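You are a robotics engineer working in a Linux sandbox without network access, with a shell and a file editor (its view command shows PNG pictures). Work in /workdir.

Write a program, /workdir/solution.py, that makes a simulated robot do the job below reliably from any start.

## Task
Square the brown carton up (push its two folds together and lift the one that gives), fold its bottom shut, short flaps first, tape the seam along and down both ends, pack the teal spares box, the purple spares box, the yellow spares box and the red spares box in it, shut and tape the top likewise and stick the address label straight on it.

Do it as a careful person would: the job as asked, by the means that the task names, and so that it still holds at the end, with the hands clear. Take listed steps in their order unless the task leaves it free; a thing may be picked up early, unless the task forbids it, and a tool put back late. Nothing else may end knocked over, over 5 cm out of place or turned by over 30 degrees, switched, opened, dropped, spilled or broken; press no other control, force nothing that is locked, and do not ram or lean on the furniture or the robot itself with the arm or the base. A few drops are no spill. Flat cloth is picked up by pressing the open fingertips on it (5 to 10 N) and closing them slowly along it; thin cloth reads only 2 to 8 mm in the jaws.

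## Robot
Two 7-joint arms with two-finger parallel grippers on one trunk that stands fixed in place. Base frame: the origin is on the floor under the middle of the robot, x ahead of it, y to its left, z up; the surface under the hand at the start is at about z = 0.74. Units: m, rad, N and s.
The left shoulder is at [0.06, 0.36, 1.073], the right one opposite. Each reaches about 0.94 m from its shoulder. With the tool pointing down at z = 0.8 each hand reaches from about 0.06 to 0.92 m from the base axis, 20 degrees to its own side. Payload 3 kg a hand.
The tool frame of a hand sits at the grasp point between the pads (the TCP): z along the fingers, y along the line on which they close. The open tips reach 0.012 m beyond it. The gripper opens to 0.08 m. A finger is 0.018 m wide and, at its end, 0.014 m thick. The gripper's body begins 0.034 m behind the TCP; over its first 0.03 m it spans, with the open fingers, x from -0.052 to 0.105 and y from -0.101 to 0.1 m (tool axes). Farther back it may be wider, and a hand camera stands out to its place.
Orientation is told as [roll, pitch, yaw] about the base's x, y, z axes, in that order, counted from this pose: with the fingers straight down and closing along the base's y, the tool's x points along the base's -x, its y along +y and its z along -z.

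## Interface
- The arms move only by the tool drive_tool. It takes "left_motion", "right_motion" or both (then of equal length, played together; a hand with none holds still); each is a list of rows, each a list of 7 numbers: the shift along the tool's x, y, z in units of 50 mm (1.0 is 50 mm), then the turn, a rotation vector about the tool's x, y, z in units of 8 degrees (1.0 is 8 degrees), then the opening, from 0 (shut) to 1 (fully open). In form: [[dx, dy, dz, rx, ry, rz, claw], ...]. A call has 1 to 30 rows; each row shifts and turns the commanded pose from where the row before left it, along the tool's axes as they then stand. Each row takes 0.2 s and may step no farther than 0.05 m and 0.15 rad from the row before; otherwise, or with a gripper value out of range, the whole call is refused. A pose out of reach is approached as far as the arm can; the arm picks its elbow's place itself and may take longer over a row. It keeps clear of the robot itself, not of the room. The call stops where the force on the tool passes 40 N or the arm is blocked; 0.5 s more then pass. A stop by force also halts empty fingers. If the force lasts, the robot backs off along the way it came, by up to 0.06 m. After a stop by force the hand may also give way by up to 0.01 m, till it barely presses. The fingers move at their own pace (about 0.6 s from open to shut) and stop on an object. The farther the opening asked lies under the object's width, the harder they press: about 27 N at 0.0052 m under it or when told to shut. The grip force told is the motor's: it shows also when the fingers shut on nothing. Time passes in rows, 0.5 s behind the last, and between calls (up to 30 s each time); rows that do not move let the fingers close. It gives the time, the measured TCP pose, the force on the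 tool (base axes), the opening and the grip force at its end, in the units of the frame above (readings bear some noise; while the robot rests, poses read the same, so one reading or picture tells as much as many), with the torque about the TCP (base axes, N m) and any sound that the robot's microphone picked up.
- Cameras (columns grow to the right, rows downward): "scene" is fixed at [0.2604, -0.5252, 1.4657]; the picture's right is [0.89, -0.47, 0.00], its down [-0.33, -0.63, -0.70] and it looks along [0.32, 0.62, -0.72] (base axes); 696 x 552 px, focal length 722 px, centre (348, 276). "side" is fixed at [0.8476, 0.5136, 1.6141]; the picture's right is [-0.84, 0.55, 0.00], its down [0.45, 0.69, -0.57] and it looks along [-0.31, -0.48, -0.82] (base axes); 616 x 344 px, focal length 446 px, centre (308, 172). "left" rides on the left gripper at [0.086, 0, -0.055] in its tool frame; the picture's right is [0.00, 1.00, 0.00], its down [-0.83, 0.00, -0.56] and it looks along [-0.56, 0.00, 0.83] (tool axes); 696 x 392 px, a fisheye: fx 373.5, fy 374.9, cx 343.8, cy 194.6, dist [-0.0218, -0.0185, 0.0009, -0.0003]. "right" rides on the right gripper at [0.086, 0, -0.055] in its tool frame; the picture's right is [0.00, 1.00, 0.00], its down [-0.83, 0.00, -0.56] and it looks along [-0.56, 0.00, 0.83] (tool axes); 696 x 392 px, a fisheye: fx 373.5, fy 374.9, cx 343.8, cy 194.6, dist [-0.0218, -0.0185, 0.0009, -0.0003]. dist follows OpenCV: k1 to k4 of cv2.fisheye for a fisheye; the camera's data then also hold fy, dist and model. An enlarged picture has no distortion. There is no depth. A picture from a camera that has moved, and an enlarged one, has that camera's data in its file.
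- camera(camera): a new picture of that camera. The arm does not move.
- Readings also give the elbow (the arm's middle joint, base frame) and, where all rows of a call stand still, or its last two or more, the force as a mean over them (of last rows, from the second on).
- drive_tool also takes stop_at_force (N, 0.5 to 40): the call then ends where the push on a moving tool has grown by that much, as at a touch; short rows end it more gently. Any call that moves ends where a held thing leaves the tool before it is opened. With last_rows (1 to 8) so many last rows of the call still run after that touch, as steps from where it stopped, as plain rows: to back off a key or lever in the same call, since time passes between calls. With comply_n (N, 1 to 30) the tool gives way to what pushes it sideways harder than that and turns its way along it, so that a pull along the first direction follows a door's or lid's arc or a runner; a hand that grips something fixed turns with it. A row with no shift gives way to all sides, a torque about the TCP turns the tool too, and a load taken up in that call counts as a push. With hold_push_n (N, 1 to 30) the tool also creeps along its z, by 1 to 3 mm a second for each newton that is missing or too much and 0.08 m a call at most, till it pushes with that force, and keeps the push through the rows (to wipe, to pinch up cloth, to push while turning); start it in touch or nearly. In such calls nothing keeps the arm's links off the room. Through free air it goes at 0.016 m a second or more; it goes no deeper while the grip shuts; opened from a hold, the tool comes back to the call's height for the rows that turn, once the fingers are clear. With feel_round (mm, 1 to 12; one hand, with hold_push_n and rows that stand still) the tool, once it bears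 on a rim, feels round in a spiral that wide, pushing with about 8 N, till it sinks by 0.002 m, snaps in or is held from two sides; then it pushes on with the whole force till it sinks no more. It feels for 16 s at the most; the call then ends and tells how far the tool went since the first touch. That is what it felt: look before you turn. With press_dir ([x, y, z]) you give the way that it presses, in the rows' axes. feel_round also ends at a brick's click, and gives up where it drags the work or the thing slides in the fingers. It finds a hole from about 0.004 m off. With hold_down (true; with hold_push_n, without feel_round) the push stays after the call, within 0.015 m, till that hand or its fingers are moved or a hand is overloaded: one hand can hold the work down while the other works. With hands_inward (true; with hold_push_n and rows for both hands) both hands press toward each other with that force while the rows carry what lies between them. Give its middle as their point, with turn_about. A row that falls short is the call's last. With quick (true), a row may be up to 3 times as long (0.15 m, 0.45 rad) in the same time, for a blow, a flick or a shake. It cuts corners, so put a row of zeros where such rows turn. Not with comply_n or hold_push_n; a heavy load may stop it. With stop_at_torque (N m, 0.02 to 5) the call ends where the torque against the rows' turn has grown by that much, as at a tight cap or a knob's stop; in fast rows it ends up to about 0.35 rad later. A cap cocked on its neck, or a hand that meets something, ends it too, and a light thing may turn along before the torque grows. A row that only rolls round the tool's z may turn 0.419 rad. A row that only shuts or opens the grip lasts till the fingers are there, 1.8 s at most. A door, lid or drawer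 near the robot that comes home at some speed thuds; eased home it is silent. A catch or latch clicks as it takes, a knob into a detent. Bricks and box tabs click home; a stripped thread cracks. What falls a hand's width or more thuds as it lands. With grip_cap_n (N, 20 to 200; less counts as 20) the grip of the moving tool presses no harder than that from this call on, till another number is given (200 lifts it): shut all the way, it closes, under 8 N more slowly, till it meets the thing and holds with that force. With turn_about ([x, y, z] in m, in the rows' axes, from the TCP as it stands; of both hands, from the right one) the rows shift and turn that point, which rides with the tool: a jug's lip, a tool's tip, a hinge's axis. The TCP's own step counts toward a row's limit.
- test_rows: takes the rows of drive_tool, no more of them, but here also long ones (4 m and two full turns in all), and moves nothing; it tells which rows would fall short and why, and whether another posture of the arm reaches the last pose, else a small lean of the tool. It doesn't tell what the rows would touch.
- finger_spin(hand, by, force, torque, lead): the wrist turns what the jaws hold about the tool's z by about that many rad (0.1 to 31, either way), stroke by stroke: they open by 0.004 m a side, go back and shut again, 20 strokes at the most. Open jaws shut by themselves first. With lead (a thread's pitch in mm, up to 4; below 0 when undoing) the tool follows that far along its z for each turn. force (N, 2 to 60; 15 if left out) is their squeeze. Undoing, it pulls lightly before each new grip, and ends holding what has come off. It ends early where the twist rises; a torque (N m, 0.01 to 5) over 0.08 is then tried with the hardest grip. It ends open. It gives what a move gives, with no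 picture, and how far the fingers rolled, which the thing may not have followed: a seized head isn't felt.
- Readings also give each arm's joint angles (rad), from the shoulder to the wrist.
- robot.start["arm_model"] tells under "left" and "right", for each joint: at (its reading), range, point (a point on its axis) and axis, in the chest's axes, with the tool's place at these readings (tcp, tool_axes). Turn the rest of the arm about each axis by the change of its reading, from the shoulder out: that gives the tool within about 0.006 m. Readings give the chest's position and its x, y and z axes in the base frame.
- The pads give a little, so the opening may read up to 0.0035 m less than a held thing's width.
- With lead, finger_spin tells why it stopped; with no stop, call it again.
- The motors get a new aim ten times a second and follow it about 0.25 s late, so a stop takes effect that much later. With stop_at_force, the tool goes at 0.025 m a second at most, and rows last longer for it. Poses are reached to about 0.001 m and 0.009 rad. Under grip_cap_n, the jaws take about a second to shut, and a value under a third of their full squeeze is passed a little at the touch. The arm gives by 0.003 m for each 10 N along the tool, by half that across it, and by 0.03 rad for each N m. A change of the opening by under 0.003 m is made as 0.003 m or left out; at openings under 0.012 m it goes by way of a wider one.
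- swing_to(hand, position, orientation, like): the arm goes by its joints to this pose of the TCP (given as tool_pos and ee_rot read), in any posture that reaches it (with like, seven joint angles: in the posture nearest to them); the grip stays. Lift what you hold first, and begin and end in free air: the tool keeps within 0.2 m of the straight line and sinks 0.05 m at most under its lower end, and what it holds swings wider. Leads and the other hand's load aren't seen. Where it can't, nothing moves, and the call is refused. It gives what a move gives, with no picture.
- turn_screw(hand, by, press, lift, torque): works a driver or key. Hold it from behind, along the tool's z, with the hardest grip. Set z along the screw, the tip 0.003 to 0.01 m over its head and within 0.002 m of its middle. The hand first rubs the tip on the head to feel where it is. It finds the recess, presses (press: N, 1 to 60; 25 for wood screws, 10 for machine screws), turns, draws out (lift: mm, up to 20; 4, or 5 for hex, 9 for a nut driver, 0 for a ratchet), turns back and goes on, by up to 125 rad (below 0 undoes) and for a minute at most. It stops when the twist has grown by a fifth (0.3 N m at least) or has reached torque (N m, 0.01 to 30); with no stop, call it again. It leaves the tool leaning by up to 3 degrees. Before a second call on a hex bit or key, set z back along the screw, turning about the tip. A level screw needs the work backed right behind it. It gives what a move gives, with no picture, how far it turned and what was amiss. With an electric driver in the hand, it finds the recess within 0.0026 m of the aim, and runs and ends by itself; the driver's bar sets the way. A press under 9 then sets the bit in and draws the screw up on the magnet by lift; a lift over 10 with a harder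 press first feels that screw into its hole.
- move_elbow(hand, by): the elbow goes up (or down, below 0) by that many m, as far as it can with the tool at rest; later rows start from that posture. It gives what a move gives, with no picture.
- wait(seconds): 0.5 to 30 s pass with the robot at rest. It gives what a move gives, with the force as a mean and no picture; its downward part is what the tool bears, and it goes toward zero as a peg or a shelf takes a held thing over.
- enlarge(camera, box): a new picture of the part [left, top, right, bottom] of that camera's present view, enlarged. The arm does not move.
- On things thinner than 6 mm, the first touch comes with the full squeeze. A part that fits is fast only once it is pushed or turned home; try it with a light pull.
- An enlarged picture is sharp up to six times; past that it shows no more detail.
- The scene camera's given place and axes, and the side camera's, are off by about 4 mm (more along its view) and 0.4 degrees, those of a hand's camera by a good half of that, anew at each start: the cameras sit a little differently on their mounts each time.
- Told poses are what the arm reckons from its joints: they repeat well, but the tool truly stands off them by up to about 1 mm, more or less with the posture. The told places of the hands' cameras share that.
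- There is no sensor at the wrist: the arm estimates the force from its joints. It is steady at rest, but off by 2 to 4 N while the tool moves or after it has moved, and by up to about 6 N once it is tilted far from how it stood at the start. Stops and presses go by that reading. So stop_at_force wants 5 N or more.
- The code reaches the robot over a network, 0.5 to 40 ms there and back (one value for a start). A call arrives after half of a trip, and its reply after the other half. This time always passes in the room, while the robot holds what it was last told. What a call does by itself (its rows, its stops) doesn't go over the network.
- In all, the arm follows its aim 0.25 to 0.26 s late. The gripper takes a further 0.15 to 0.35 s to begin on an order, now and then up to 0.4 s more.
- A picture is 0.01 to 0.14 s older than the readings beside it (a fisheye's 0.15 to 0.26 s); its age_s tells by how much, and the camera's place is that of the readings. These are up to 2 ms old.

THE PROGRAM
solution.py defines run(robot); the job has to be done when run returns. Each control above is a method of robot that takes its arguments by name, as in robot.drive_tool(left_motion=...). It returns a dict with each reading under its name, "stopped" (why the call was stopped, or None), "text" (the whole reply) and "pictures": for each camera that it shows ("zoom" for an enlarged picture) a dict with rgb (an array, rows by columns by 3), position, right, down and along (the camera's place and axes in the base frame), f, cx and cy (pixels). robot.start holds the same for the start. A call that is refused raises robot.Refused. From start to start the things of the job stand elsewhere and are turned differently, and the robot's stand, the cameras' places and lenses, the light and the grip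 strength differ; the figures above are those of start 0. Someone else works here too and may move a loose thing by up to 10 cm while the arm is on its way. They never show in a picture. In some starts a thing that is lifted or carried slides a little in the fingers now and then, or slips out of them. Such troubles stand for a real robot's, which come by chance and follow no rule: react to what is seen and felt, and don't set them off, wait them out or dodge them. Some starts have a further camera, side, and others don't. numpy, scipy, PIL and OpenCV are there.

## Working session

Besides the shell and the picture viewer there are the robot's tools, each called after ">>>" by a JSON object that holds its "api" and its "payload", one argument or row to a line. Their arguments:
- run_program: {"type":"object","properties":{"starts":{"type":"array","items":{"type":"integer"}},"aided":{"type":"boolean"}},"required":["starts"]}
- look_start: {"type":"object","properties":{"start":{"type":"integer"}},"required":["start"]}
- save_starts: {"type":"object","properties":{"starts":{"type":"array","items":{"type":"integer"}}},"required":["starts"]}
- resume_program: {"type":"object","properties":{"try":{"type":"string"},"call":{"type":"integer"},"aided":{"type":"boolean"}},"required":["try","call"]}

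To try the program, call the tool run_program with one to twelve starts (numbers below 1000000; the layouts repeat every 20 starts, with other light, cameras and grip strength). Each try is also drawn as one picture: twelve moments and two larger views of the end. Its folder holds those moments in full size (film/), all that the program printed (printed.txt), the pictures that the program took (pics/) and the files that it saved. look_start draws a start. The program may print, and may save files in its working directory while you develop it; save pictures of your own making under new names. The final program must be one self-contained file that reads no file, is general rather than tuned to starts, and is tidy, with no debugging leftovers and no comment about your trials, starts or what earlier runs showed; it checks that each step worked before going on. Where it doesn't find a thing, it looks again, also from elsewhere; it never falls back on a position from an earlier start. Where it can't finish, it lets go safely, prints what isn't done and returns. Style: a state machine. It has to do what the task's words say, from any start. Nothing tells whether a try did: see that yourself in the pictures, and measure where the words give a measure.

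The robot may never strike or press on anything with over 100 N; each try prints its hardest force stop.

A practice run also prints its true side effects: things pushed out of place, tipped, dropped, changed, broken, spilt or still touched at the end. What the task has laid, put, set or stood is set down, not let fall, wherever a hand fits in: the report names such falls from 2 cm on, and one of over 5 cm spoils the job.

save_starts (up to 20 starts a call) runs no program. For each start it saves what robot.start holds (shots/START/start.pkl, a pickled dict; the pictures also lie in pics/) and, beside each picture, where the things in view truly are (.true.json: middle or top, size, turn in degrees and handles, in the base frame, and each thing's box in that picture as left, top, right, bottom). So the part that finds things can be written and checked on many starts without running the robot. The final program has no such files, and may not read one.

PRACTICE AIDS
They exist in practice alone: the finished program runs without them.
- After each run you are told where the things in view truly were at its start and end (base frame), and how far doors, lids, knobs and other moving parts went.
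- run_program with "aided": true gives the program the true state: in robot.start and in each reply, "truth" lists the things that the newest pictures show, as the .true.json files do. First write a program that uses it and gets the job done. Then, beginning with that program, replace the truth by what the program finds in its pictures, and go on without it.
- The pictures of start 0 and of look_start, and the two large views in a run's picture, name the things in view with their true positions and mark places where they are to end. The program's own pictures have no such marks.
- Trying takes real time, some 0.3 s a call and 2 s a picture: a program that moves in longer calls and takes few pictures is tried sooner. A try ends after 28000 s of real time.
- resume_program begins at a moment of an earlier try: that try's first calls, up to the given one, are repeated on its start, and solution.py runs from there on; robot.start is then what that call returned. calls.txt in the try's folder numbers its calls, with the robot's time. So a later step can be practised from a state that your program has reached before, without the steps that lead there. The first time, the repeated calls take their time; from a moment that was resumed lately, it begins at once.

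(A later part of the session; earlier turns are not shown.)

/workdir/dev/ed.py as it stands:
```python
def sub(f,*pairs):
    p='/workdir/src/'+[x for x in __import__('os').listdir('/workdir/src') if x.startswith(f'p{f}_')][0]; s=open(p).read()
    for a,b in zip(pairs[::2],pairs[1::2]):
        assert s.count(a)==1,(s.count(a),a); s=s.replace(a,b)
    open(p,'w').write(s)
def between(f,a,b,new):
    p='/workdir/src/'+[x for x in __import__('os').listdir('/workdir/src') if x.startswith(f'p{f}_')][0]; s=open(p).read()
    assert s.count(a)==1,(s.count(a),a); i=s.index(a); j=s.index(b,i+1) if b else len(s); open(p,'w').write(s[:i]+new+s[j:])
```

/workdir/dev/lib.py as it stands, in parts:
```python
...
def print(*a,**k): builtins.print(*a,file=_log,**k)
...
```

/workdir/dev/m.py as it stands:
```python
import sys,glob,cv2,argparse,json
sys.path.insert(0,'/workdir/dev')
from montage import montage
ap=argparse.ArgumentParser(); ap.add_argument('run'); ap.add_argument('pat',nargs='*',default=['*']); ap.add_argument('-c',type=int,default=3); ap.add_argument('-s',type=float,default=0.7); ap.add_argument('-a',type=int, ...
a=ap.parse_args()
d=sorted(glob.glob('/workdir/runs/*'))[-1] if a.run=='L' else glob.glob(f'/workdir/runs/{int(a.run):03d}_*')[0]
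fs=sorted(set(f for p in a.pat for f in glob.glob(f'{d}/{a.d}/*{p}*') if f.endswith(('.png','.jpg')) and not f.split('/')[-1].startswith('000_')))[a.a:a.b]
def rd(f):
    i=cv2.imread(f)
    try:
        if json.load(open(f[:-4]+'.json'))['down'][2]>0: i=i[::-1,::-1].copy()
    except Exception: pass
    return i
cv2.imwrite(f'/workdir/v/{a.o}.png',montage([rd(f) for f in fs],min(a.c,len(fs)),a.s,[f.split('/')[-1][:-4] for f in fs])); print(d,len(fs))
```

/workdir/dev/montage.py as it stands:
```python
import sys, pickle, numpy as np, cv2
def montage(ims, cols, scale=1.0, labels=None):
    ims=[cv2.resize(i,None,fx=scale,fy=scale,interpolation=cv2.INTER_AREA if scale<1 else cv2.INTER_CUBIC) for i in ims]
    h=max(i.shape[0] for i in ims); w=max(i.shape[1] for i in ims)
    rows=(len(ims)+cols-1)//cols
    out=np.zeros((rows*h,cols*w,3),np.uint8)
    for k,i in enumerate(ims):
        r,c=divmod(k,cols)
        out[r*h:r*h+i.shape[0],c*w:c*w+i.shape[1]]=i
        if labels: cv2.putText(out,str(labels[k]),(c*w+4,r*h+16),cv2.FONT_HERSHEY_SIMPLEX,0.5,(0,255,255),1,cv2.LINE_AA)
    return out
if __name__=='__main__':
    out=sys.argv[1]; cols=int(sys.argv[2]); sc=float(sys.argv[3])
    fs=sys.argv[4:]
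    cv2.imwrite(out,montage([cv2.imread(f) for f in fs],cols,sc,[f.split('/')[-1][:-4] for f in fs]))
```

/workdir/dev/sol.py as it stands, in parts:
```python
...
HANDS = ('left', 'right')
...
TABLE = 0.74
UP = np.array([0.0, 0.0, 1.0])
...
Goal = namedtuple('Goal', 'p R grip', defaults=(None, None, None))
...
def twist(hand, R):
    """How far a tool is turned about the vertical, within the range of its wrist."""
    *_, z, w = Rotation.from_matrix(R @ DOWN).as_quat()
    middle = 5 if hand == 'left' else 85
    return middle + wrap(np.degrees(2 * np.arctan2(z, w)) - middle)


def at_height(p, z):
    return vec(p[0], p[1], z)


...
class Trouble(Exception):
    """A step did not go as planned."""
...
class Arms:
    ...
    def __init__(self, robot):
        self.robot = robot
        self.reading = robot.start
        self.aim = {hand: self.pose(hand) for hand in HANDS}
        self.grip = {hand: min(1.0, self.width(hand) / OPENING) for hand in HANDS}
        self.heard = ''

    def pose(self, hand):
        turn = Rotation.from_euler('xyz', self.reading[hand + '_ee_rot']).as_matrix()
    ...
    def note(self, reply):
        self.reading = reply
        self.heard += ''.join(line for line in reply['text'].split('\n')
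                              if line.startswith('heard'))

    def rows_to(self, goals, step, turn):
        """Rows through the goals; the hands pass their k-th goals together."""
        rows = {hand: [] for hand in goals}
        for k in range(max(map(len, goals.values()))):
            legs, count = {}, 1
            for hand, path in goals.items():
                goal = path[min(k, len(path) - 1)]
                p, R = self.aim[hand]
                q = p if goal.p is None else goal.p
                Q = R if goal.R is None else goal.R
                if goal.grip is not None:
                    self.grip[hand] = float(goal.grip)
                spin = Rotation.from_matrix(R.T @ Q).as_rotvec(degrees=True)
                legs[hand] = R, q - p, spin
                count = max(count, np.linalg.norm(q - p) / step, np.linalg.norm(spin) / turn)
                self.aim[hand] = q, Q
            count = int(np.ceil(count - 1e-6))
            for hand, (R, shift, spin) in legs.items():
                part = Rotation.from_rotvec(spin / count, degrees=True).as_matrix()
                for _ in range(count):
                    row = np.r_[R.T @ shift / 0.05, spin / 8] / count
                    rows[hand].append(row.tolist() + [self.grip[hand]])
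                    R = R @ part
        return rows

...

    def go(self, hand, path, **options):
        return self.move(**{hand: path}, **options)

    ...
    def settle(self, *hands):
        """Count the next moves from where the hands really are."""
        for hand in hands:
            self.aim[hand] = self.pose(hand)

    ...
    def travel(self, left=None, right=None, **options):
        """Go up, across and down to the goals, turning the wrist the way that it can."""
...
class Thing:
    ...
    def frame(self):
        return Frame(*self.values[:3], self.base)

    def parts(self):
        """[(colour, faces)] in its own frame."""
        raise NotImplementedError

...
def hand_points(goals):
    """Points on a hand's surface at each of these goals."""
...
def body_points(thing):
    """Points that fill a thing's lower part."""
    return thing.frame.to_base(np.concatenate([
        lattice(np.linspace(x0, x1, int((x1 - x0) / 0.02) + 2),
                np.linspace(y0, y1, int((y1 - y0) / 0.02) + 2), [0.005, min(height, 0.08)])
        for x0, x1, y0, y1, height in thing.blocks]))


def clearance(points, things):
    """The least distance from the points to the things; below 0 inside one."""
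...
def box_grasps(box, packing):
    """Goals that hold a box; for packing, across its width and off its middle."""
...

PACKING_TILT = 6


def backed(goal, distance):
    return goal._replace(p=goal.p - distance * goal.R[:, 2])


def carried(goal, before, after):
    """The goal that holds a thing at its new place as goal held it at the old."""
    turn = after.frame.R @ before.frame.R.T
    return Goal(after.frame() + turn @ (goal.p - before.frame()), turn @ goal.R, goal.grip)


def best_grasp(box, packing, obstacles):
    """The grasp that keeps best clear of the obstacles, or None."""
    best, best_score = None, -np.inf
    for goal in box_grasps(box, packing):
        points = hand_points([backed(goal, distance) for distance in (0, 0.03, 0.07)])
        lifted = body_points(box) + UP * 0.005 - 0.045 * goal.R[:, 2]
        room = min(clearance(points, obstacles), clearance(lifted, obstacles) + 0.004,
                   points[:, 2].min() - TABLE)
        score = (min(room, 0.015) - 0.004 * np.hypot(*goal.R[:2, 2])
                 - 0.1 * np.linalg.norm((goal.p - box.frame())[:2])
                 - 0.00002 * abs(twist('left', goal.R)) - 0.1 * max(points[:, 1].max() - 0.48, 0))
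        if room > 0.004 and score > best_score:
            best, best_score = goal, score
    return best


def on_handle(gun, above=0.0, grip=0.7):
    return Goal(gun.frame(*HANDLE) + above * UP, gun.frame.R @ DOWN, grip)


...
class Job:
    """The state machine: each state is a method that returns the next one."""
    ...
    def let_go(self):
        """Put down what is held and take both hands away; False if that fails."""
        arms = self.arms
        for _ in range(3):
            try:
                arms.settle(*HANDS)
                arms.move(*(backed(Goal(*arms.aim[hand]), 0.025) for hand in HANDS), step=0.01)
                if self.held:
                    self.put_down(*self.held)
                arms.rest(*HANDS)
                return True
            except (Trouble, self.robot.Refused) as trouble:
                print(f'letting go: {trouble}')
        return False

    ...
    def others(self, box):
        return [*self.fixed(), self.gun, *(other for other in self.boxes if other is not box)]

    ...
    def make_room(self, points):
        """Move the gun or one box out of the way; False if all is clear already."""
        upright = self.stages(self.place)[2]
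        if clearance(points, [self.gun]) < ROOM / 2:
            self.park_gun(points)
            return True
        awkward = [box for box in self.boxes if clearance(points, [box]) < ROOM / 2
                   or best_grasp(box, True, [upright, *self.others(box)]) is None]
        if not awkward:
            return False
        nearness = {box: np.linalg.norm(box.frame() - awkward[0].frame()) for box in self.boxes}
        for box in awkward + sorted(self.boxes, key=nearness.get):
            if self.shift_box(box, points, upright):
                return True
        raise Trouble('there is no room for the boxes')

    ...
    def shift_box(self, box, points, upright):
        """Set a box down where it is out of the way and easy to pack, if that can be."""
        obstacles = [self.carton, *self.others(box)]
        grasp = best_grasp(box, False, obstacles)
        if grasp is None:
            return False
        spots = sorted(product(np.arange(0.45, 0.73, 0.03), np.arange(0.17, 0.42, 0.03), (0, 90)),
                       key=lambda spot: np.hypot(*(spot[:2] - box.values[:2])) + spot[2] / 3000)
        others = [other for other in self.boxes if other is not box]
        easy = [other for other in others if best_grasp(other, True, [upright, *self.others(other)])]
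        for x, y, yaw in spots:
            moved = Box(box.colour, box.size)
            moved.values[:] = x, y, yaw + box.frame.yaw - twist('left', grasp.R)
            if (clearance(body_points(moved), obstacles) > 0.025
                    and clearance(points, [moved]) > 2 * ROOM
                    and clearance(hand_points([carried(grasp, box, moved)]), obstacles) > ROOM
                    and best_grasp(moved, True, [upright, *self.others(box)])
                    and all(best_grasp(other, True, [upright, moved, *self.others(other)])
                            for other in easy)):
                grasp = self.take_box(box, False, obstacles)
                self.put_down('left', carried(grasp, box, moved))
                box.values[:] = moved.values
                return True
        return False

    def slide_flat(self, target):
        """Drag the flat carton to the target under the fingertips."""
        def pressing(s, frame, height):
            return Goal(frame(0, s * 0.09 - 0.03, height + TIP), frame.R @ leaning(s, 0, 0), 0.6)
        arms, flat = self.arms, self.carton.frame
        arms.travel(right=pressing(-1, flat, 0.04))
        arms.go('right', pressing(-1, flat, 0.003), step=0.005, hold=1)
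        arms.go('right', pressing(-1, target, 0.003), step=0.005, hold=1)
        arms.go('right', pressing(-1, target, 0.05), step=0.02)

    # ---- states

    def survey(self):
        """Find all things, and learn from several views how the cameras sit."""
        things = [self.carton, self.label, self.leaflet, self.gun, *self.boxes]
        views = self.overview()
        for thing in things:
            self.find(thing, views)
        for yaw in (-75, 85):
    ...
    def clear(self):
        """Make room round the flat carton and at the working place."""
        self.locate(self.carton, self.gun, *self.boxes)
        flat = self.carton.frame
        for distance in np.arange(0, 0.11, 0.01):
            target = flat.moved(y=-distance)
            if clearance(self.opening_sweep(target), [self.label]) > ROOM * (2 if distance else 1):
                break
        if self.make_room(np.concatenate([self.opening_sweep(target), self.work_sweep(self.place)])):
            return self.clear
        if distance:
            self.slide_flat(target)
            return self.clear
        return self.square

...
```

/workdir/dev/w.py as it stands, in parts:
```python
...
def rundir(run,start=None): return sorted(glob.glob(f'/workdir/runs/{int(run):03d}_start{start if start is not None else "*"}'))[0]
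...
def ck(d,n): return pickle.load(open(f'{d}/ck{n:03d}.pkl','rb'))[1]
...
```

>>> {"api": "resume_program", "payload": {
  "try": "072_start19",
  "call": 161,
  "aided": true
}}

```text
start 19: the program crashed; ended at 448 s after 0 calls; force stops 0; side effects: none; picture: runs/073_start19/film.png
truly, at the start (base frame, m): brown carton middle [0.573, -0.035, 0.742], turned -90.0 degrees; teal spares box middle [0.604, 0.352, 0.76], turned 169.0 degrees; brown carton inside top [0.528, -0.035, 0.823], turned -90.0 degrees; purple spares box middle [0.569, 0.201, 0.761], turned 141.0 degrees; yellow spares box middle [0.436, 0.169, 0.756], turned 78.0 degrees; red spares box middle [0.763, 0.076, 0.752], turned 166.0 degrees; address label middle [0.73, 0.215, 0.815], turned -90.0 degrees; brown carton back wall middle [0.573, -0.195, 0.751], turned to 178.0 degrees (shut 90.0, open 0.0); brown carton back top flap middle [0.664, -0.195, 0.751], turned to 0.0 degrees (shut 90.0, open 0.0); brown carton back bottom flap middle [0.482, -0.195, 0.751], turned to 0.0 degrees (shut 90.0, open 0.0); brown carton front top flap middle [0.664, -0.035, 0.742], turned to 0.0 degrees (shut 90.0, open 0.0); brown carton left wall middle [0.573, -0.005, 0.748], turned to 2.0 degrees (shut 90.0, open 0.0); brown carton left top flap middle [0.66, -0.005, 0.748], turned to 0.0 degrees (shut 90.0, open 0.0); red tape gun middle [0.604, -0.441, 0.769], turned 10.0 degrees; brown carton front bottom flap middle [0.482, -0.035, 0.742], turned to 0.0 degrees (shut 90.0, open 0.0); brown carton left bottom flap middle [0.486, -0.005, 0.748], turned to 0.0 degrees (shut 90.0, open 0.0)
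truly, at the end (base frame, m): brown carton middle [0.496, -0.015, 0.792], turned 27.0 degrees; teal spares box middle [0.662, 0.291, 0.76], turned 166.0 degrees; brown carton inside top [0.533, -0.087, 0.748], turned 27.0 degrees; purple spares box middle [0.569, 0.201, 0.761], turned 141.0 degrees; yellow spares box middle [0.436, 0.169, 0.756], turned 78.0 degrees; red spares box middle [0.763, 0.076, 0.752], turned 166.0 degrees; address label middle [0.73, 0.215, 0.815], turned -90.0 degrees; brown carton back top flap middle [0.576, -0.169, 0.882], turned to -15.0 degrees (shut 90.0, open 0.0); brown carton left top flap middle [0.434, -0.139, 0.88], turned to 0.2 degrees (shut 90.0, open 0.0); brown carton back wall middle [0.572, -0.16, 0.792], turned to 90.4 degrees (shut 90.0, open 0.0); brown carton right top flap middle [0.633, -0.036, 0.88], turned to 0.1 degrees (shut 90.0, open 0.0); brown carton left wall middle [0.434, -0.139, 0.792], turned to 89.6 degrees (shut 90.0, open 0.0); red tape gun middle [0.604, -0.438, 0.769], turned 11.0 degrees; brown carton front top flap middle [0.491, -0.006, 0.882], turned to -14.8 degrees (shut 90.0, open 0.0); brown carton back bottom flap middle [0.553, -0.124, 0.742], turned to 90.0 degrees (shut 90.0, open 0.0); label feeder middle [0.756, 0.215, 0.777], turned -90.0 degrees
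truly, parts that move: brown carton back wall turns from 90 (shut) to 0 (open) degrees: 178 at the start, 47.6 to 178 on the way, 90.4 at the end; brown carton back top flap turns from 90 (shut) to 0 (open) degrees: 0 at the start, -36 to 1.4 on the way, -15 at the end; brown carton back bottom flap turns from 90 (shut) to 0 (open) degrees: 0 at the start, -29 to 90.3 on the way, 90 at the end; brown carton front top flap turns from 90 (shut) to 0 (open) degrees: 0 at the start, -35.4 to 1.7 on the way, -14.8 at the end; brown carton left wall turns from 90 (shut) to 0 (open) degrees: 2 at the start, 2 to 132.4 on the way, 89.6 at the end; brown carton left top flap turns from 90 (shut) to 0 (open) degrees: 0 at the start, 0 to 0.2 on the way, 0.2 at the end; brown carton front bottom flap turns from 90 (shut) to 0 (open) degrees: 0 at the start, -27.9 to 90.3 on the way, 90.2 at the end; brown carton left bottom flap turns from 90 (shut) to 0 (open) degrees: 0 at the start, 0 to 148 on the way, 89.9 at the end
Traceback (most recent call last):
  File "solution.py", line 3, in run
    def run(robot): harness.main(robot,ck='/workdir/runs/072_start19/ck161.pkl')
                    ~~~~~~~~~~~~^^^^^^^^^^^^^^^^^^^^^^^^^^^^^^^^^^^^^^^^^^^^^^^^
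  File "/workdir/dev/harness.py", line 77, in main
    try: job.run()
         ~~~~~~~^^
  File "/workdir/dev/sol.py", line 971, in run
    state = state()
  File "/workdir/dev/harness.py", line 66, in f
    d={k:v for k,v in vars(s).items() if k not in('robot','arms')}; pickle.dump((n,d,s.arms.aim,s.arms.grip),open(f'ck{s.robot.n:03d}.pkl','wb'))
                                                                    ~~~~~~~~~~~^^^^^^^^^^^^^^^^^^^^^^^^^^^^^^^^^^^^^^^^^^^^^^^^^^^^^^^^^^^^^^^^^^
TypeError: cannot pickle 'TextIOWrapper' instances
```

```bash
cd /workdir && dev/L
```

```text
== /workdir/runs/073_start19
[161|448s] pack
Traceback (most recent call last):
  File "/workdir/dev/harness.py", line 77, in main
    try: job.run()
         ~~~~~~~^^
  File "/workdir/dev/sol.py", line 971, in run
    state = state()
  File "/workdir/dev/harness.py", line 66, in f
    d={k:v for k,v in vars(s).items() if k not in('robot','arms')}; pickle.dump((n,d,s.arms.aim,s.arms.grip),open(f'ck{s.robot.n:03d}.pkl','wb'))
                                                                    ~~~~~~~~~~~^^^^^^^^^^^^^^^^^^^^^^^^^^^^^^^^^^^^^^^^^^^^^^^^^^^^^^^^^^^^^^^^^^
TypeError: cannot pickle 'TextIOWrapper' instances
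```

```bash
cd /workdir && sed -i "s/if k not in('robot','arms')}/if k not in('robot','arms','survey')}/" dev/harness.py
```

```text
(no output)
```

>>> {"api": "resume_program", "payload": {
  "try": "072_start19",
  "call": 161,
  "aided": true
}}

```text
start 19: the program ran to its end; ended at 468 s after 14 calls; force stops 0; side effects: none; picture: runs/074_start19/film.png
truly, at the start (base frame, m): brown carton middle [0.573, -0.035, 0.742], turned -90.0 degrees; teal spares box middle [0.604, 0.352, 0.76], turned 169.0 degrees; brown carton inside top [0.528, -0.035, 0.823], turned -90.0 degrees; purple spares box middle [0.569, 0.201, 0.761], turned 141.0 degrees; yellow spares box middle [0.436, 0.169, 0.756], turned 78.0 degrees; red spares box middle [0.763, 0.076, 0.752], turned 166.0 degrees; address label middle [0.73, 0.215, 0.815], turned -90.0 degrees; brown carton back wall middle [0.573, -0.195, 0.751], turned to 178.0 degrees (shut 90.0, open 0.0); brown carton back top flap middle [0.664, -0.195, 0.751], turned to 0.0 degrees (shut 90.0, open 0.0); brown carton back bottom flap middle [0.482, -0.195, 0.751], turned to 0.0 degrees (shut 90.0, open 0.0); brown carton front top flap middle [0.664, -0.035, 0.742], turned to 0.0 degrees (shut 90.0, open 0.0); brown carton left wall middle [0.573, -0.005, 0.748], turned to 2.0 degrees (shut 90.0, open 0.0); brown carton left top flap middle [0.66, -0.005, 0.748], turned to 0.0 degrees (shut 90.0, open 0.0); red tape gun middle [0.604, -0.441, 0.769], turned 10.0 degrees; brown carton front bottom flap middle [0.482, -0.035, 0.742], turned to 0.0 degrees (shut 90.0, open 0.0); brown carton left bottom flap middle [0.486, -0.005, 0.748], turned to 0.0 degrees (shut 90.0, open 0.0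)
truly, at the end (base frame, m): brown carton middle [0.496, -0.015, 0.792], turned 27.0 degrees; teal spares box middle [0.662, 0.291, 0.76], turned 166.0 degrees; brown carton inside top [0.533, -0.087, 0.748], turned 27.0 degrees; purple spares box middle [0.569, 0.201, 0.761], turned 141.0 degrees; yellow spares box middle [0.436, 0.169, 0.756], turned 78.0 degrees; red spares box middle [0.763, 0.076, 0.752], turned 166.0 degrees; address label middle [0.73, 0.215, 0.815], turned -90.0 degrees; brown carton back top flap middle [0.576, -0.169, 0.882], turned to -15.0 degrees (shut 90.0, open 0.0); brown carton left top flap middle [0.434, -0.139, 0.88], turned to 0.2 degrees (shut 90.0, open 0.0); brown carton back wall middle [0.572, -0.16, 0.792], turned to 90.4 degrees (shut 90.0, open 0.0); brown carton right top flap middle [0.633, -0.036, 0.88], turned to 0.1 degrees (shut 90.0, open 0.0); label feeder middle [0.756, 0.215, 0.777], turned -90.0 degrees; brown carton left wall middle [0.434, -0.139, 0.792], turned to 89.6 degrees (shut 90.0, open 0.0); red tape gun middle [0.604, -0.438, 0.769], turned 11.0 degrees; brown carton front top flap middle [0.491, -0.006, 0.882], turned to -14.8 degrees (shut 90.0, open 0.0); brown carton back bottom flap middle [0.553, -0.124, 0.742], turned to 90.0 degrees (shut 90.0, open 0.0)
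truly, parts that move: brown carton back wall turns from 90 (shut) to 0 (open) degrees: 178 at the start, 90.4 to 178 on the way, 90.4 at the end; brown carton back top flap turns from 90 (shut) to 0 (open) degrees: 0 at the start, -15 to 0 on the way, -15 at the end; brown carton back bottom flap turns from 90 (shut) to 0 (open) degrees: 0 at the start, 0 to 90 on the way, 90 at the end; brown carton front top flap turns from 90 (shut) to 0 (open) degrees: 0 at the start, -14.8 to 0 on the way, -14.8 at the end; brown carton left wall turns from 90 (shut) to 0 (open) degrees: 2 at the start, 2 to 89.6 on the way, 89.6 at the end; brown carton left top flap turns from 90 (shut) to 0 (open) degrees: 0 at the start, 0 to 0.2 on the way, 0.2 at the end; brown carton front bottom flap turns from 90 (shut) to 0 (open) degrees: 0 at the start, 0 to 0 on the way, 0 at the end; brown carton left bottom flap turns from 90 (shut) to 0 (open) degrees: 0 at the start, 0 to 89.9 on the way, 89.9 at the end
pack: stopped in row 15 (left hand): the arm was blocked; the commanded pose is now the measured one
letting go: stopped in row 2 (left hand): the arm was blocked; the commanded pose is now the measured one
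letting go: stopped in row 3 (left hand): the arm was blocked; the commanded pose is now the measured one
letting go: stopped in row 2 (left hand): the arm was blocked; the commanded pose is now the measured one
Not done: pack the boxes, fold its top shut, tape its top, stick the label on
```

```bash
cd /workdir && dev/L
```

```text
== /workdir/runs/074_start19
[161|448s] pack
     164 find Carton/Ss[0.534 -0.087] [28.0 1.0 -0.0 1.0 -16.0 -13.0] s0.95 err[-0.2 1.0] z0.792 yaw 27.0 bt=-15 ft=-15 bw=90 rw=90 lw=90 lb=90 rb=90
    172 look:1002 drive_tool  stopped in row 15 (left hand): the arm was blocked; the commanded pose is now the measured one 
!! pack: stopped in row 15 (left hand): the arm was blocked; the commanded pose is now the measured one
    173 let_go:986 drive_tool  stopped in row 2 (left hand): the arm was blocked; the commanded pose is now the measured one 
!! letting go: stopped in row 2 (left hand): the arm was blocked; the commanded pose is now the measured one
    174 let_go:986 drive_tool  stopped in row 3 (left hand): the arm was blocked; the commanded pose is now the measured one 
!! letting go: stopped in row 3 (left hand): the arm was blocked; the commanded pose is now the measured one
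    175 let_go:986 drive_tool  stopped in row 2 (left hand): the arm was blocked; the commanded pose is now the measured one 
!! letting go: stopped in row 2 (left hand): the arm was blocked; the commanded pose is now the measured one
!! Not done: pack the boxes, fold its top shut, tape its top, stick the label on
END done 3 {'pack': 2} 468s
```

```bash
cd /workdir && cat runs/074*/trace.txt | cut -c1-260; python3 dev/m.py L -d film -a 9 -c 3 -s 0.7
```

```text
162 452s look_at_carton:1048>look:1002 L[0.552 0.063 1.124] F[0.1 0.8 2.1] T[-0.04 0.06 -0.07] w0.08 q[-0.0 0.0 0.5 1.9 0.0 1.2 -1.2] el[0.14 0.32 1.39] R[0.516 -0.235 1.124] F[1.7 -0.1 -0.3] T[0.04 0.09 -0.05] w0.08 q[-0.1 -0.3 0.3 2.2 0.1 1.2 -1.3] el[0.05 -
165 456s overview:1008>look:1002 L[0.523 0.26 1.182] F[-1.7 -0.2 1.3] T[0.12 -0.22 -0.06] w0.08 q[-0.2 0.0 0.4 1.7 0.1 1.9 0.2] el[0.16 0.35 1.38] R[0.523 -0.259 1.182] F[0.0 0.4 0.8] T[0.05 -0.13 0.03] w0.08 q[-0.3 0.0 0.5 1.7 0.1 1.9 0.2] el[0.16 -0.35 1.38]
168 459s overview:1008>look:1002 L[0.562 0.26 1.202] F[-0.4 -1.0 1.6] T[0.15 -0.1 -0.14] w0.08 q[-0.2 -0.1 0.4 1.8 0.0 1.6 0.2] el[0.12 0.34 1.39] R[0.563 -0.26 1.202] F[0.0 0.7 0.6] T[-0.07 -0.04 0.0] w0.08 q[-0.3 -0.1 0.4 1.8 0.1 1.6 0.2] el[0.12 -0.34 1.39]
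171 461s pack:1452>rest:205 R[0.54 -0.3 1.09] F[1.0 -0.2 0.4] T[0.12 0.02 0.06] w0.08 q[-0.3 -0.2 0.4 2.2 0.1 1.1 0.1] el[0.07 -0.33 1.4]  
172 465s take_box:1095>look:1002 L[0.677 0.372 1.085] F[-0.9 -1.1 1.6] T[0.36 0.03 -0.09] w0.08 q[-0.4 0.4 0.3 1.6 0.4 1.5 1.0] el[0.24 0.42 1.34]  stopped in row 15 (left hand): the arm was blocked; the commanded pose is now the measured one
173 466s let_go:986 L[0.677 0.371 1.086] F[-0.5 0.2 1.5] T[0.26 0.11 -0.08] w0.08 q[-0.4 0.4 0.3 1.6 0.4 1.5 1.0] el[0.24 0.42 1.34] R[0.539 -0.3 1.091] F[0.3 -0.7 -0.6] T[0.07 0.04 0.11] w0.08 q[-0.3 -0.2 0.4 2.2 0.1 1.1 0.1] el[0.07 -0.33 1.4]  stopped in ro
174 467s let_go:986 L[0.677 0.371 1.093] F[-0.5 -1.0 1.0] T[0.27 0.08 -0.18] w0.08 q[-0.4 0.4 0.3 1.5 0.4 1.5 1.0] el[0.24 0.42 1.34] R[0.541 -0.299 1.101] F[1.1 0.0 0.3] T[0.15 0.15 -0.12] w0.08 q[-0.3 -0.2 0.4 2.2 0.1 1.1 0.1] el[0.07 -0.33 1.4]  stopped in 
175 468s let_go:986 L[0.677 0.371 1.096] F[-0.9 -0.9 1.7] T[0.3 0.08 -0.06] w0.08 q[-0.4 0.4 0.3 1.5 0.4 1.5 1.0] el[0.24 0.42 1.34] R[0.54 -0.3 1.105] F[0.6 -1.4 -0.6] T[0.23 0.15 -0.01] w0.08 q[-0.3 -0.2 0.4 2.2 0.1 1.1 0.1] el[0.07 -0.33 1.4]  stopped in ro
/workdir/runs/074_start19 3
```

View /workdir/v/m.png

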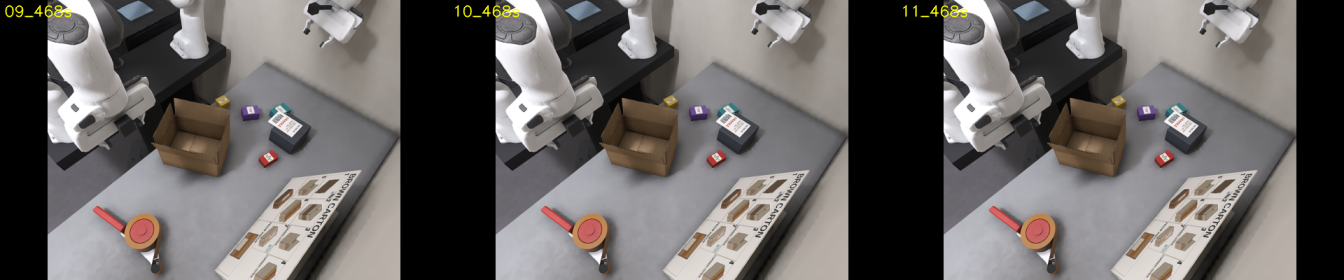

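```bash
cd /workdir && python3 - <<'EOF'
import sys; sys.path.insert(0,'/workdir/dev')
from ed import *
between(1,"    def rows_to(self","    def go(self",'''    def trail(self, goals, step, turn):
        """For each hand, its goals row by row; the hands pass their k-th goals together."""
        trails = {hand: [Goal(*self.aim[hand], self.grip[hand])] for hand in goals}
        for k in range(max(map(len, goals.values()))):
            legs, count = {}, 1
            for hand, path in goals.items():
                start = trails[hand][-1]
                p, R, grip = (old if new is None else new
                              for old, new in zip(start, path[min(k, len(path) - 1)]))
                shift, spin = p - start.p, Rotation.from_matrix(start.R.T @ R)
                legs[hand] = start, shift, spin, float(grip)
                count = max(count, np.linalg.norm(shift) / step, degrees(spin) / turn)
            for hand, (start, shift, spin, grip) in legs.items():
                trails[hand] += [Goal(start.p + u * shift, start.R @ (spin ** u).as_matrix(), grip)
                                 for u in np.linspace(0, 1, int(np.ceil(count - 1e-6)) + 1)[1:]]
        return trails

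    @staticmethod
    def row(start, end):
        spin = Rotation.from_matrix(start.R.T @ end.R).as_rotvec(degrees=True)
        return [*(start.R.T @ (end.p - start.p) / 0.05).tolist(), *(spin / 8).tolist(), end.grip]

    def move(self, left=None, right=None, step=0.04, turn=7.0, hold=0, touch=None):
        """Go through the goals. With touch (N), stop there and return True."""
        goals = {hand: path if isinstance(path, list) else [path]
                 for hand, path in zip(HANDS, (left, right)) if path is not None}
        trails = {hand: trail + trail[-1:] * hold
                  for hand, trail in self.trail(goals, step, turn).items()}
        options = {} if touch is None else {'stop_at_force': touch}
        self.way_back = {}
        for first in range(0, max(map(len, trails.values())) - 1, 30):
            parts = {hand: trail[first:first + 31] for hand, trail in trails.items()}
            self.note(self.robot.drive_tool(**options, **{
                hand + '_motion': list(map(self.row, part, part[1:]))
                for hand, part in parts.items()}))
            for hand, part in parts.items():
                self.aim[hand], self.grip[hand] = part[-1][:2], part[-1].grip
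            stopped = self.reading['stopped']
            if stopped or 'out of reach' in self.reading['text']:
                self.settle(*goals)
                if touch and stopped and 'limit' not in stopped and 'blocked' not in stopped:
                    return True
                for hand, trail in trails.items():
                    gaps = [apart(goal, self.aim[hand]) for goal in trail[:first + 31]]
                    behind = [goal for goal, gap in zip(trail[:np.argmin(gaps) + 1], gaps)
                              if gap > 0.03] or trail[:1]
                    self.way_back[hand] = Goal(*behind[-1][:2])
                raise Trouble(stopped or 'a pose was out of reach')
        return False

''')
sub(1,"        self.heard = ''\n","        self.heard = ''\n        self.way_back = {}              # after a stop: goals a little way back on the path\n",
"def at_height(p, z):",'''def degrees(rotation):
    return np.degrees(rotation.magnitude())


def apart(a, b):
    """A distance between two poses, in which a degree counts as 2 mm."""
    return np.linalg.norm(a[0] - b[0]) + 0.002 * degrees(Rotation.from_matrix(a[1].T @ b[1]))


def at_height(p, z):''')
sub(5,"""                arms.settle(*HANDS)
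                arms.move(*(backed""","""                arms.settle(*HANDS)
                if arms.way_back:
                    arms.move(**arms.way_back, step=0.01)
                arms.move(*(backed""")
between(4,"def best_grasp(","def on_handle",'''def leftmost(goal):
    """How far to the left the hand and its wrist reach on the way to a grasp."""
    far = backed(goal, 0.13)
    return max(hand_points([goal, far])[:, 1].max(), backed(far, 0.21).p[1] + 0.1)


def best_grasp(box, packing, obstacles):
    """The grasp that keeps best clear of the obstacles and of the left wall, or None."""
    best, best_score = None, -np.inf
    for goal in box_grasps(box, packing):
        points = hand_points([backed(goal, distance) for distance in (0, 0.03, 0.07)])
        lifted = body_points(box) + UP * 0.005 - 0.045 * goal.R[:, 2]
        room = min(clearance(points, obstacles), clearance(lifted, obstacles) + 0.004,
                   points[:, 2].min() - TABLE)
        outside = max(leftmost(goal) - FREE_TO_THE_LEFT, 0)
        score = (min(room, 0.015) - 0.004 * np.hypot(*goal.R[:2, 2]) - 0.2 * outside
                 - 0.1 * np.linalg.norm((goal.p - box.frame())[:2])
                 - 0.00002 * abs(twist('left', goal.R)))
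        if room > 0.004 and outside < 0.025 and score > best_score:
            best, best_score = goal, score
    return best


''')
sub(4,"PACKING_TILT = 6\n","PACKING_TILT = 6\nFREE_TO_THE_LEFT = 0.5                  # beyond this y a wall may stand\n")
EOF
dev/S "ck='/workdir/runs/072_start19/ck161.pkl'"; python3 - <<'EOF'
import sys; sys.path.insert(0,'/workdir/dev')
from w import *
d=rundir(72); J=ck(d,173); j=Job.__new__(Job); vars(j).update(J)
b=j.boxes[0]; print(b.values)
for g in box_grasps(b,False):
    pts=hand_points([backed(g,x) for x in (0,.03,.07)]); ob=[j.carton,*j.others(b)]
    print(np.round(g.p-b.frame(),3),np.round(g.R[:,2],2),round(twist('left',g.R)),[round(clearance(pts,[o])*1e3) for o in ob],round(clearance(body_points(b)+UP*.005-.045*g.R[:,2],ob)*1e3),round(leftmost(g),3))
EOF
```

```text
[ 0.6625  0.2921 75.9116]
[0.    0.    0.038] [ 0.  0. -1.] 76 [136, -7, 216, 547, 43, 134, 148] -4 0.392
[-0.005 -0.019  0.038] [ 0.  0. -1.] 76 [117, -16, 204, 529, 41, 123, 132] -4 0.373
[0.005 0.019 0.038] [ 0.  0. -1.] 76 [155, -3, 228, 566, 43, 141, 165] -4 0.411
[0.    0.    0.038] [ 0.08  0.33 -0.94] 76 [91, -15, 208, 510, 21, 120, 137] -1 0.335
[-0.005 -0.019  0.038] [ 0.08  0.33 -0.94] 76 [72, -17, 197, 492, 24, 110, 121] -1 0.316
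[0.005 0.019 0.038] [ 0.08  0.33 -0.94] 76 [110, -13, 219, 529, 21, 127, 153] -1 0.353
[0.    0.    0.038] [-0.08 -0.33 -0.94] 76 [157, -8, 225, 570, 62, 154, 160] 8 0.505
[-0.005 -0.019  0.038] [-0.08 -0.33 -0.94] 76 [138, -17, 213, 552, 44, 136, 144] 8 0.486
[0.005 0.019 0.038] [-0.08 -0.33 -0.94] 76 [176, 3, 238, 589, 78, 168, 177] 8 0.524
[0.    0.    0.038] [-0.16 -0.62 -0.77] 76 [189, -10, 235, 604, 60, 159, 173] 5 0.604
[-0.005 -0.019  0.038] [-0.16 -0.62 -0.77] 76 [170, -17, 222, 586, 43, 143, 156] 5 0.585
[0.005 0.019 0.038] [-0.16 -0.62 -0.77] 76 [208, 9, 248, 623, 78, 176, 190] 5 0.623
[0.    0.    0.038] [ 0.  0. -1.] -104 [194, -7, 216, 600, 46, 140, 148] -4 0.402
[0.005 0.019 0.038] [ 0.  0. -1.] -104 [213, -3, 228, 619, 60, 158, 165] -4 0.421
[-0.005 -0.019  0.038] [ 0.  0. -1.] -104 [175, -16, 204, 581, 36, 123, 132] -4 0.384
[0.    0.    0.038] [-0.08 -0.33 -0.94] -104 [210, -8, 225, 616, 62, 154, 160] 8 0.505
[0.005 0.019 0.038] [-0.08 -0.33 -0.94] -104 [229, 3, 238, 634, 80, 172, 177] 8 0.524
[-0.005 -0.019  0.038] [-0.08 -0.33 -0.94] -104 [190, -17, 213, 597, 44, 136, 144] 8 0.486
[0.    0.    0.038] [ 0.08  0.33 -0.94] -104 [134, -15, 208, 559, 28, 128, 137] -1 0.382
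[0.005 0.019 0.038] [ 0.08  0.33 -0.94] -104 [152, -13, 219, 577, 44, 146, 153] -1 0.4
[-0.005 -0.019  0.038] [ 0.08  0.33 -0.94] -104 [117, -17, 197, 541, 14, 110, 121] -1 0.363
[0.    0.    0.038] [ 0.16  0.62 -0.77] -104 [51, -25, 192, 468, 14, 107, 116] -3 0.351
[0.005 0.019 0.038] [ 0.16  0.62 -0.77] -104 [64, -25, 201, 484, 27, 120, 128] -3 0.369
[-0.005 -0.019  0.038] [ 0.16  0.62 -0.77] -104 [37, -25, 186, 451, 6, 92, 104] -3 0.332
```

```bash
cd /workdir && python3 - <<'EOF'
import sys; sys.path.insert(0,'/workdir/dev')
from ed import *
between(5,"    def slide_flat(","    # ---- states",'''    def drag_box(self, box):
        """Draw a box that cannot be gripped out into the open, if that can be."""
        obstacles = [self.carton, *self.others(box)]
        least = min(clearance(body_points(box), obstacles) - 0.001, ROOM)
        for distance, heading in product((0.035, 0.06), range(-180, 180, 30)):
            shift = rz(heading) @ vec(distance, 0, 0)
            moved = box.at(*(box.values[:2] + shift[:2]), box.frame.yaw)
            way = np.concatenate([body_points(box) + u * shift for u in (0.1, 0.3, 0.6)])
            if (clearance(way, obstacles) < least or not within_reach(moved)
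                    or clearance(body_points(moved), obstacles) < 0.02
                    or best_grasp(moved, False, obstacles) is None):
                continue
            for start in box_presses(box):
                end = carried(start, box, moved)
                if (clearance(hand_points([start, backed(start, 0.05), end]), obstacles) > ROOM
                        and leftmost(end) < FREE_TO_THE_LEFT + 0.025):
                    self.drag('left', start, end)
                    return True
        return False

    def drag(self, hand, start, end):
        """Press the fingertips on a thing at start and draw it along to end."""
        arms = self.arms
        arms.travel(**{hand: backed(start, 0.05)})
        arms.go(hand, backed(start, 0.008), step=0.01, hold=1)
        arms.go(hand, [start, end], step=0.004, turn=1.0, hold=1)
        arms.go(hand, backed(end, 0.05), step=0.02)

''')
sub(5,"""            if self.shift_box(box, points, upright):
""","""            if self.shift_box(box, points, upright) or box in awkward and self.drag_box(box):
""",
"""            moved = Box(box.colour, box.size)
            moved.values[:] = x, y, yaw + box.frame.yaw - twist('left', grasp.R)
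""","""            moved = box.at(x, y, yaw + box.frame.yaw - twist('left', grasp.R))
""",
"            self.slide_flat(target)\n","            self.drag('right', on_flat(flat), on_flat(target))\n")
sub(3,"""    def parts(self):
        *sides""","""    def at(self, x, y, yaw):
        moved = Box(self.colour, self.size)
        moved.values[:] = moved.prior[:] = x, y, yaw
        return moved

    def parts(self):
        *sides""")
sub(4,"def leftmost(",'''def box_presses(box):
    """Goals that press the shut fingertips on a box's top."""
    for tilt, yaw in product((0, 25, -25), (0, 45, -45, 90, -90)):
        R = rz(yaw) @ ry(tilt) @ DOWN
        yield Goal(box.frame(z=box.size[2] - 0.003 + 0.009 * sin(abs(tilt))) - TIP * R[:, 2], R, 0.0)


def on_flat(flat):
    """The goal that presses the fingertips on the flat carton's middle."""
    return Goal(flat(0, 0, 0.004 + TIP), flat.R @ DOWN, 1.0)


def within_reach(box):
    return 0.43 < box.values[0] < 0.78 and 0.0 < box.values[1] < 0.41


def leftmost(''')
EOF
dev/S "ck='/workdir/runs/072_start19/ck161.pkl'"
```

```text
(no output)
```

>>> {"api": "resume_program", "payload": {
  "try": "072_start19",
  "call": 161,
  "aided": true
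}}

```text
start 19: the program ran to its end; ended at 667 s after 115 calls; force stops 0; side effects: none; picture: runs/075_start19/film.png
truly, at the start (base frame, m): brown carton middle [0.573, -0.035, 0.742], turned -90.0 degrees; teal spares box middle [0.604, 0.352, 0.76], turned 169.0 degrees; brown carton inside top [0.528, -0.035, 0.823], turned -90.0 degrees; purple spares box middle [0.569, 0.201, 0.761], turned 141.0 degrees; yellow spares box middle [0.436, 0.169, 0.756], turned 78.0 degrees; red spares box middle [0.763, 0.076, 0.752], turned 166.0 degrees; address label middle [0.73, 0.215, 0.815], turned -90.0 degrees; brown carton back wall middle [0.573, -0.195, 0.751], turned to 178.0 degrees (shut 90.0, open 0.0); brown carton back top flap middle [0.664, -0.195, 0.751], turned to 0.0 degrees (shut 90.0, open 0.0); brown carton back bottom flap middle [0.482, -0.195, 0.751], turned to 0.0 degrees (shut 90.0, open 0.0); brown carton front top flap middle [0.664, -0.035, 0.742], turned to 0.0 degrees (shut 90.0, open 0.0); brown carton left wall middle [0.573, -0.005, 0.748], turned to 2.0 degrees (shut 90.0, open 0.0); brown carton left top flap middle [0.66, -0.005, 0.748], turned to 0.0 degrees (shut 90.0, open 0.0); red tape gun middle [0.604, -0.441, 0.769], turned 10.0 degrees; brown carton front bottom flap middle [0.482, -0.035, 0.742], turned to 0.0 degrees (shut 90.0, open 0.0); brown carton left bottom flap middle [0.486, -0.005, 0.748], turned to 0.0 degrees (shut 90.0, open 0.0)
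truly, at the end (base frame, m): brown carton middle [0.496, -0.015, 0.792], turned 27.0 degrees; teal spares box middle [0.552, -0.119, 0.764], turned -152.0 degrees; brown carton inside top [0.533, -0.087, 0.748], turned 27.0 degrees; purple spares box middle [0.569, 0.202, 0.761], turned 141.0 degrees; yellow spares box middle [0.436, 0.169, 0.756], turned 78.0 degrees; red spares box middle [0.763, 0.076, 0.752], turned 166.0 degrees; address label middle [0.73, 0.215, 0.815], turned -90.0 degrees; brown carton back top flap middle [0.576, -0.169, 0.882], turned to -15.0 degrees (shut 90.0, open 0.0); brown carton left top flap middle [0.434, -0.139, 0.88], turned to 0.2 degrees (shut 90.0, open 0.0); brown carton back wall middle [0.572, -0.16, 0.792], turned to 90.4 degrees (shut 90.0, open 0.0); brown carton right top flap middle [0.633, -0.036, 0.88], turned to 0.1 degrees (shut 90.0, open 0.0); brown carton left wall middle [0.434, -0.139, 0.792], turned to 89.6 degrees (shut 90.0, open 0.0); red tape gun middle [0.604, -0.438, 0.769], turned 11.0 degrees; brown carton front top flap middle [0.491, -0.006, 0.882], turned to -14.8 degrees (shut 90.0, open 0.0); brown carton back bottom flap middle [0.553, -0.124, 0.742], turned to 90.0 degrees (shut 90.0, open 0.0); label feeder middle [0.756, 0.215, 0.777], turned -90.0 degrees
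truly, parts that move: brown carton back wall turns from 90 (shut) to 0 (open) degrees: 178 at the start, 90.4 to 178 on the way, 90.4 at the end; brown carton back top flap turns from 90 (shut) to 0 (open) degrees: 0 at the start, -15 to 0 on the way, -15 at the end; brown carton back bottom flap turns from 90 (shut) to 0 (open) degrees: 0 at the start, 0 to 90 on the way, 90 at the end; brown carton front top flap turns from 90 (shut) to 0 (open) degrees: 0 at the start, -14.8 to 0 on the way, -14.8 at the end; brown carton left wall turns from 90 (shut) to 0 (open) degrees: 2 at the start, 2 to 89.6 on the way, 89.6 at the end; brown carton left top flap turns from 90 (shut) to 0 (open) degrees: 0 at the start, 0 to 0.2 on the way, 0.2 at the end; brown carton front bottom flap turns from 90 (shut) to 0 (open) degrees: 0 at the start, 0 to 90.2 on the way, 90.2 at the end; brown carton left bottom flap turns from 90 (shut) to 0 (open) degrees: 0 at the start, 0 to 89.9 on the way, 89.9 at the end
pack: a pose was out of reach
pack: a pose was out of reach
pack: a pose was out of reach
Not done: pack the boxes, fold its top shut, tape its top, stick the label on
```

```bash
cd /workdir && dev/L | cut -c1-200
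```

```text
== /workdir/runs/075_start19
[161|448s] pack
     164 find Carton/Ss[0.534 -0.087] [28.0 1.0 -1.0 0.0 -16.0 -14.0] s0.94 err[-0.3 0.8] z0.792 yaw 27.0 bt=-15 ft=-15 bw=90 lw=90 rw=90 lb=90 rb=90
[175|470s] pack
     178 find Carton/Ss[0.534 -0.087] [28.0 1.0 -1.0 0.0 -16.0 -14.0] s0.94 err[-0.2 1.0] z0.792 yaw 27.0 ft=-15 bt=-15 bw=90 rw=90 lw=90 rb=90 lb=90
     187 near teal[0.646 0.32] [76.4] s0.86 err[0.0 0.4 0.4]
[198|514s] pack
     201 find Carton/Ss[0.534 -0.087] [28.0 1.0 -1.0 0.0 -16.0 -13.0] s0.94 err[-0.3 0.7] z0.792 yaw 27.0 bt=-15 ft=-15 bw=90 lw=90 rw=90 lb=90 rb=90
     210 near purple[0.569 0.203] [50.8] s1.00 err[-0.2 1.8 -0.2]
    215 pack:1526 drive_tool   ['left hand out of reach, approached as far as the arm can: row 16 (row 16: joint 7 at its end (1 is at the shoulder); short by 0.003 m and 0.017 rad)']
!! pack: a pose was out of reach
    224 rest:226 swing_to   
[224|564s] pack
     227 find Carton/Ss[0.534 -0.087] [28.0 1.0 -0.0 0.0 -16.0 -14.0] s0.94 err[-0.1 0.6] z0.792 yaw 27.0 bt=-15 ft=-15 bw=90 rw=90 lw=90 rb=90 lb=90
     236 near purple[0.569 0.201] [50.8] s1.00 err[-0.3 1.5 -0.2]
    241 pack:1526 drive_tool   ['left hand out of reach, approached as far as the arm can: row 16 (row 16: joint 7 at its end (1 is at the shoulder); short by 0.003 m and 0.017 rad)']
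!! pack: a pose was out of reach
    250 rest:226 swing_to   
[250|615s] pack
     253 find Carton/Ss[0.534 -0.087] [28.0 1.0 -1.0 0.0 -16.0 -14.0] s0.94 err[-0.2 0.7] z0.792 yaw 27.0 bt=-15 ft=-15 bw=90 lw=90 rw=90 lb=90 rb=90
     262 near purple[0.57 0.203] [50.7] s1.00 err[0.5 1.3 -0.3]
    267 pack:1526 drive_tool   ['left hand out of reach, approached as far as the arm can: row 16 (row 16: joint 7 at its end (1 is at the shoulder); short by 0.004 m and 0.017 rad)']
!! pack: a pose was out of reach
    276 rest:226 swing_to   
!! Not done: pack the boxes, fold its top shut, tape its top, stick the label on
END done 3 {'pack': 4} 667s
```

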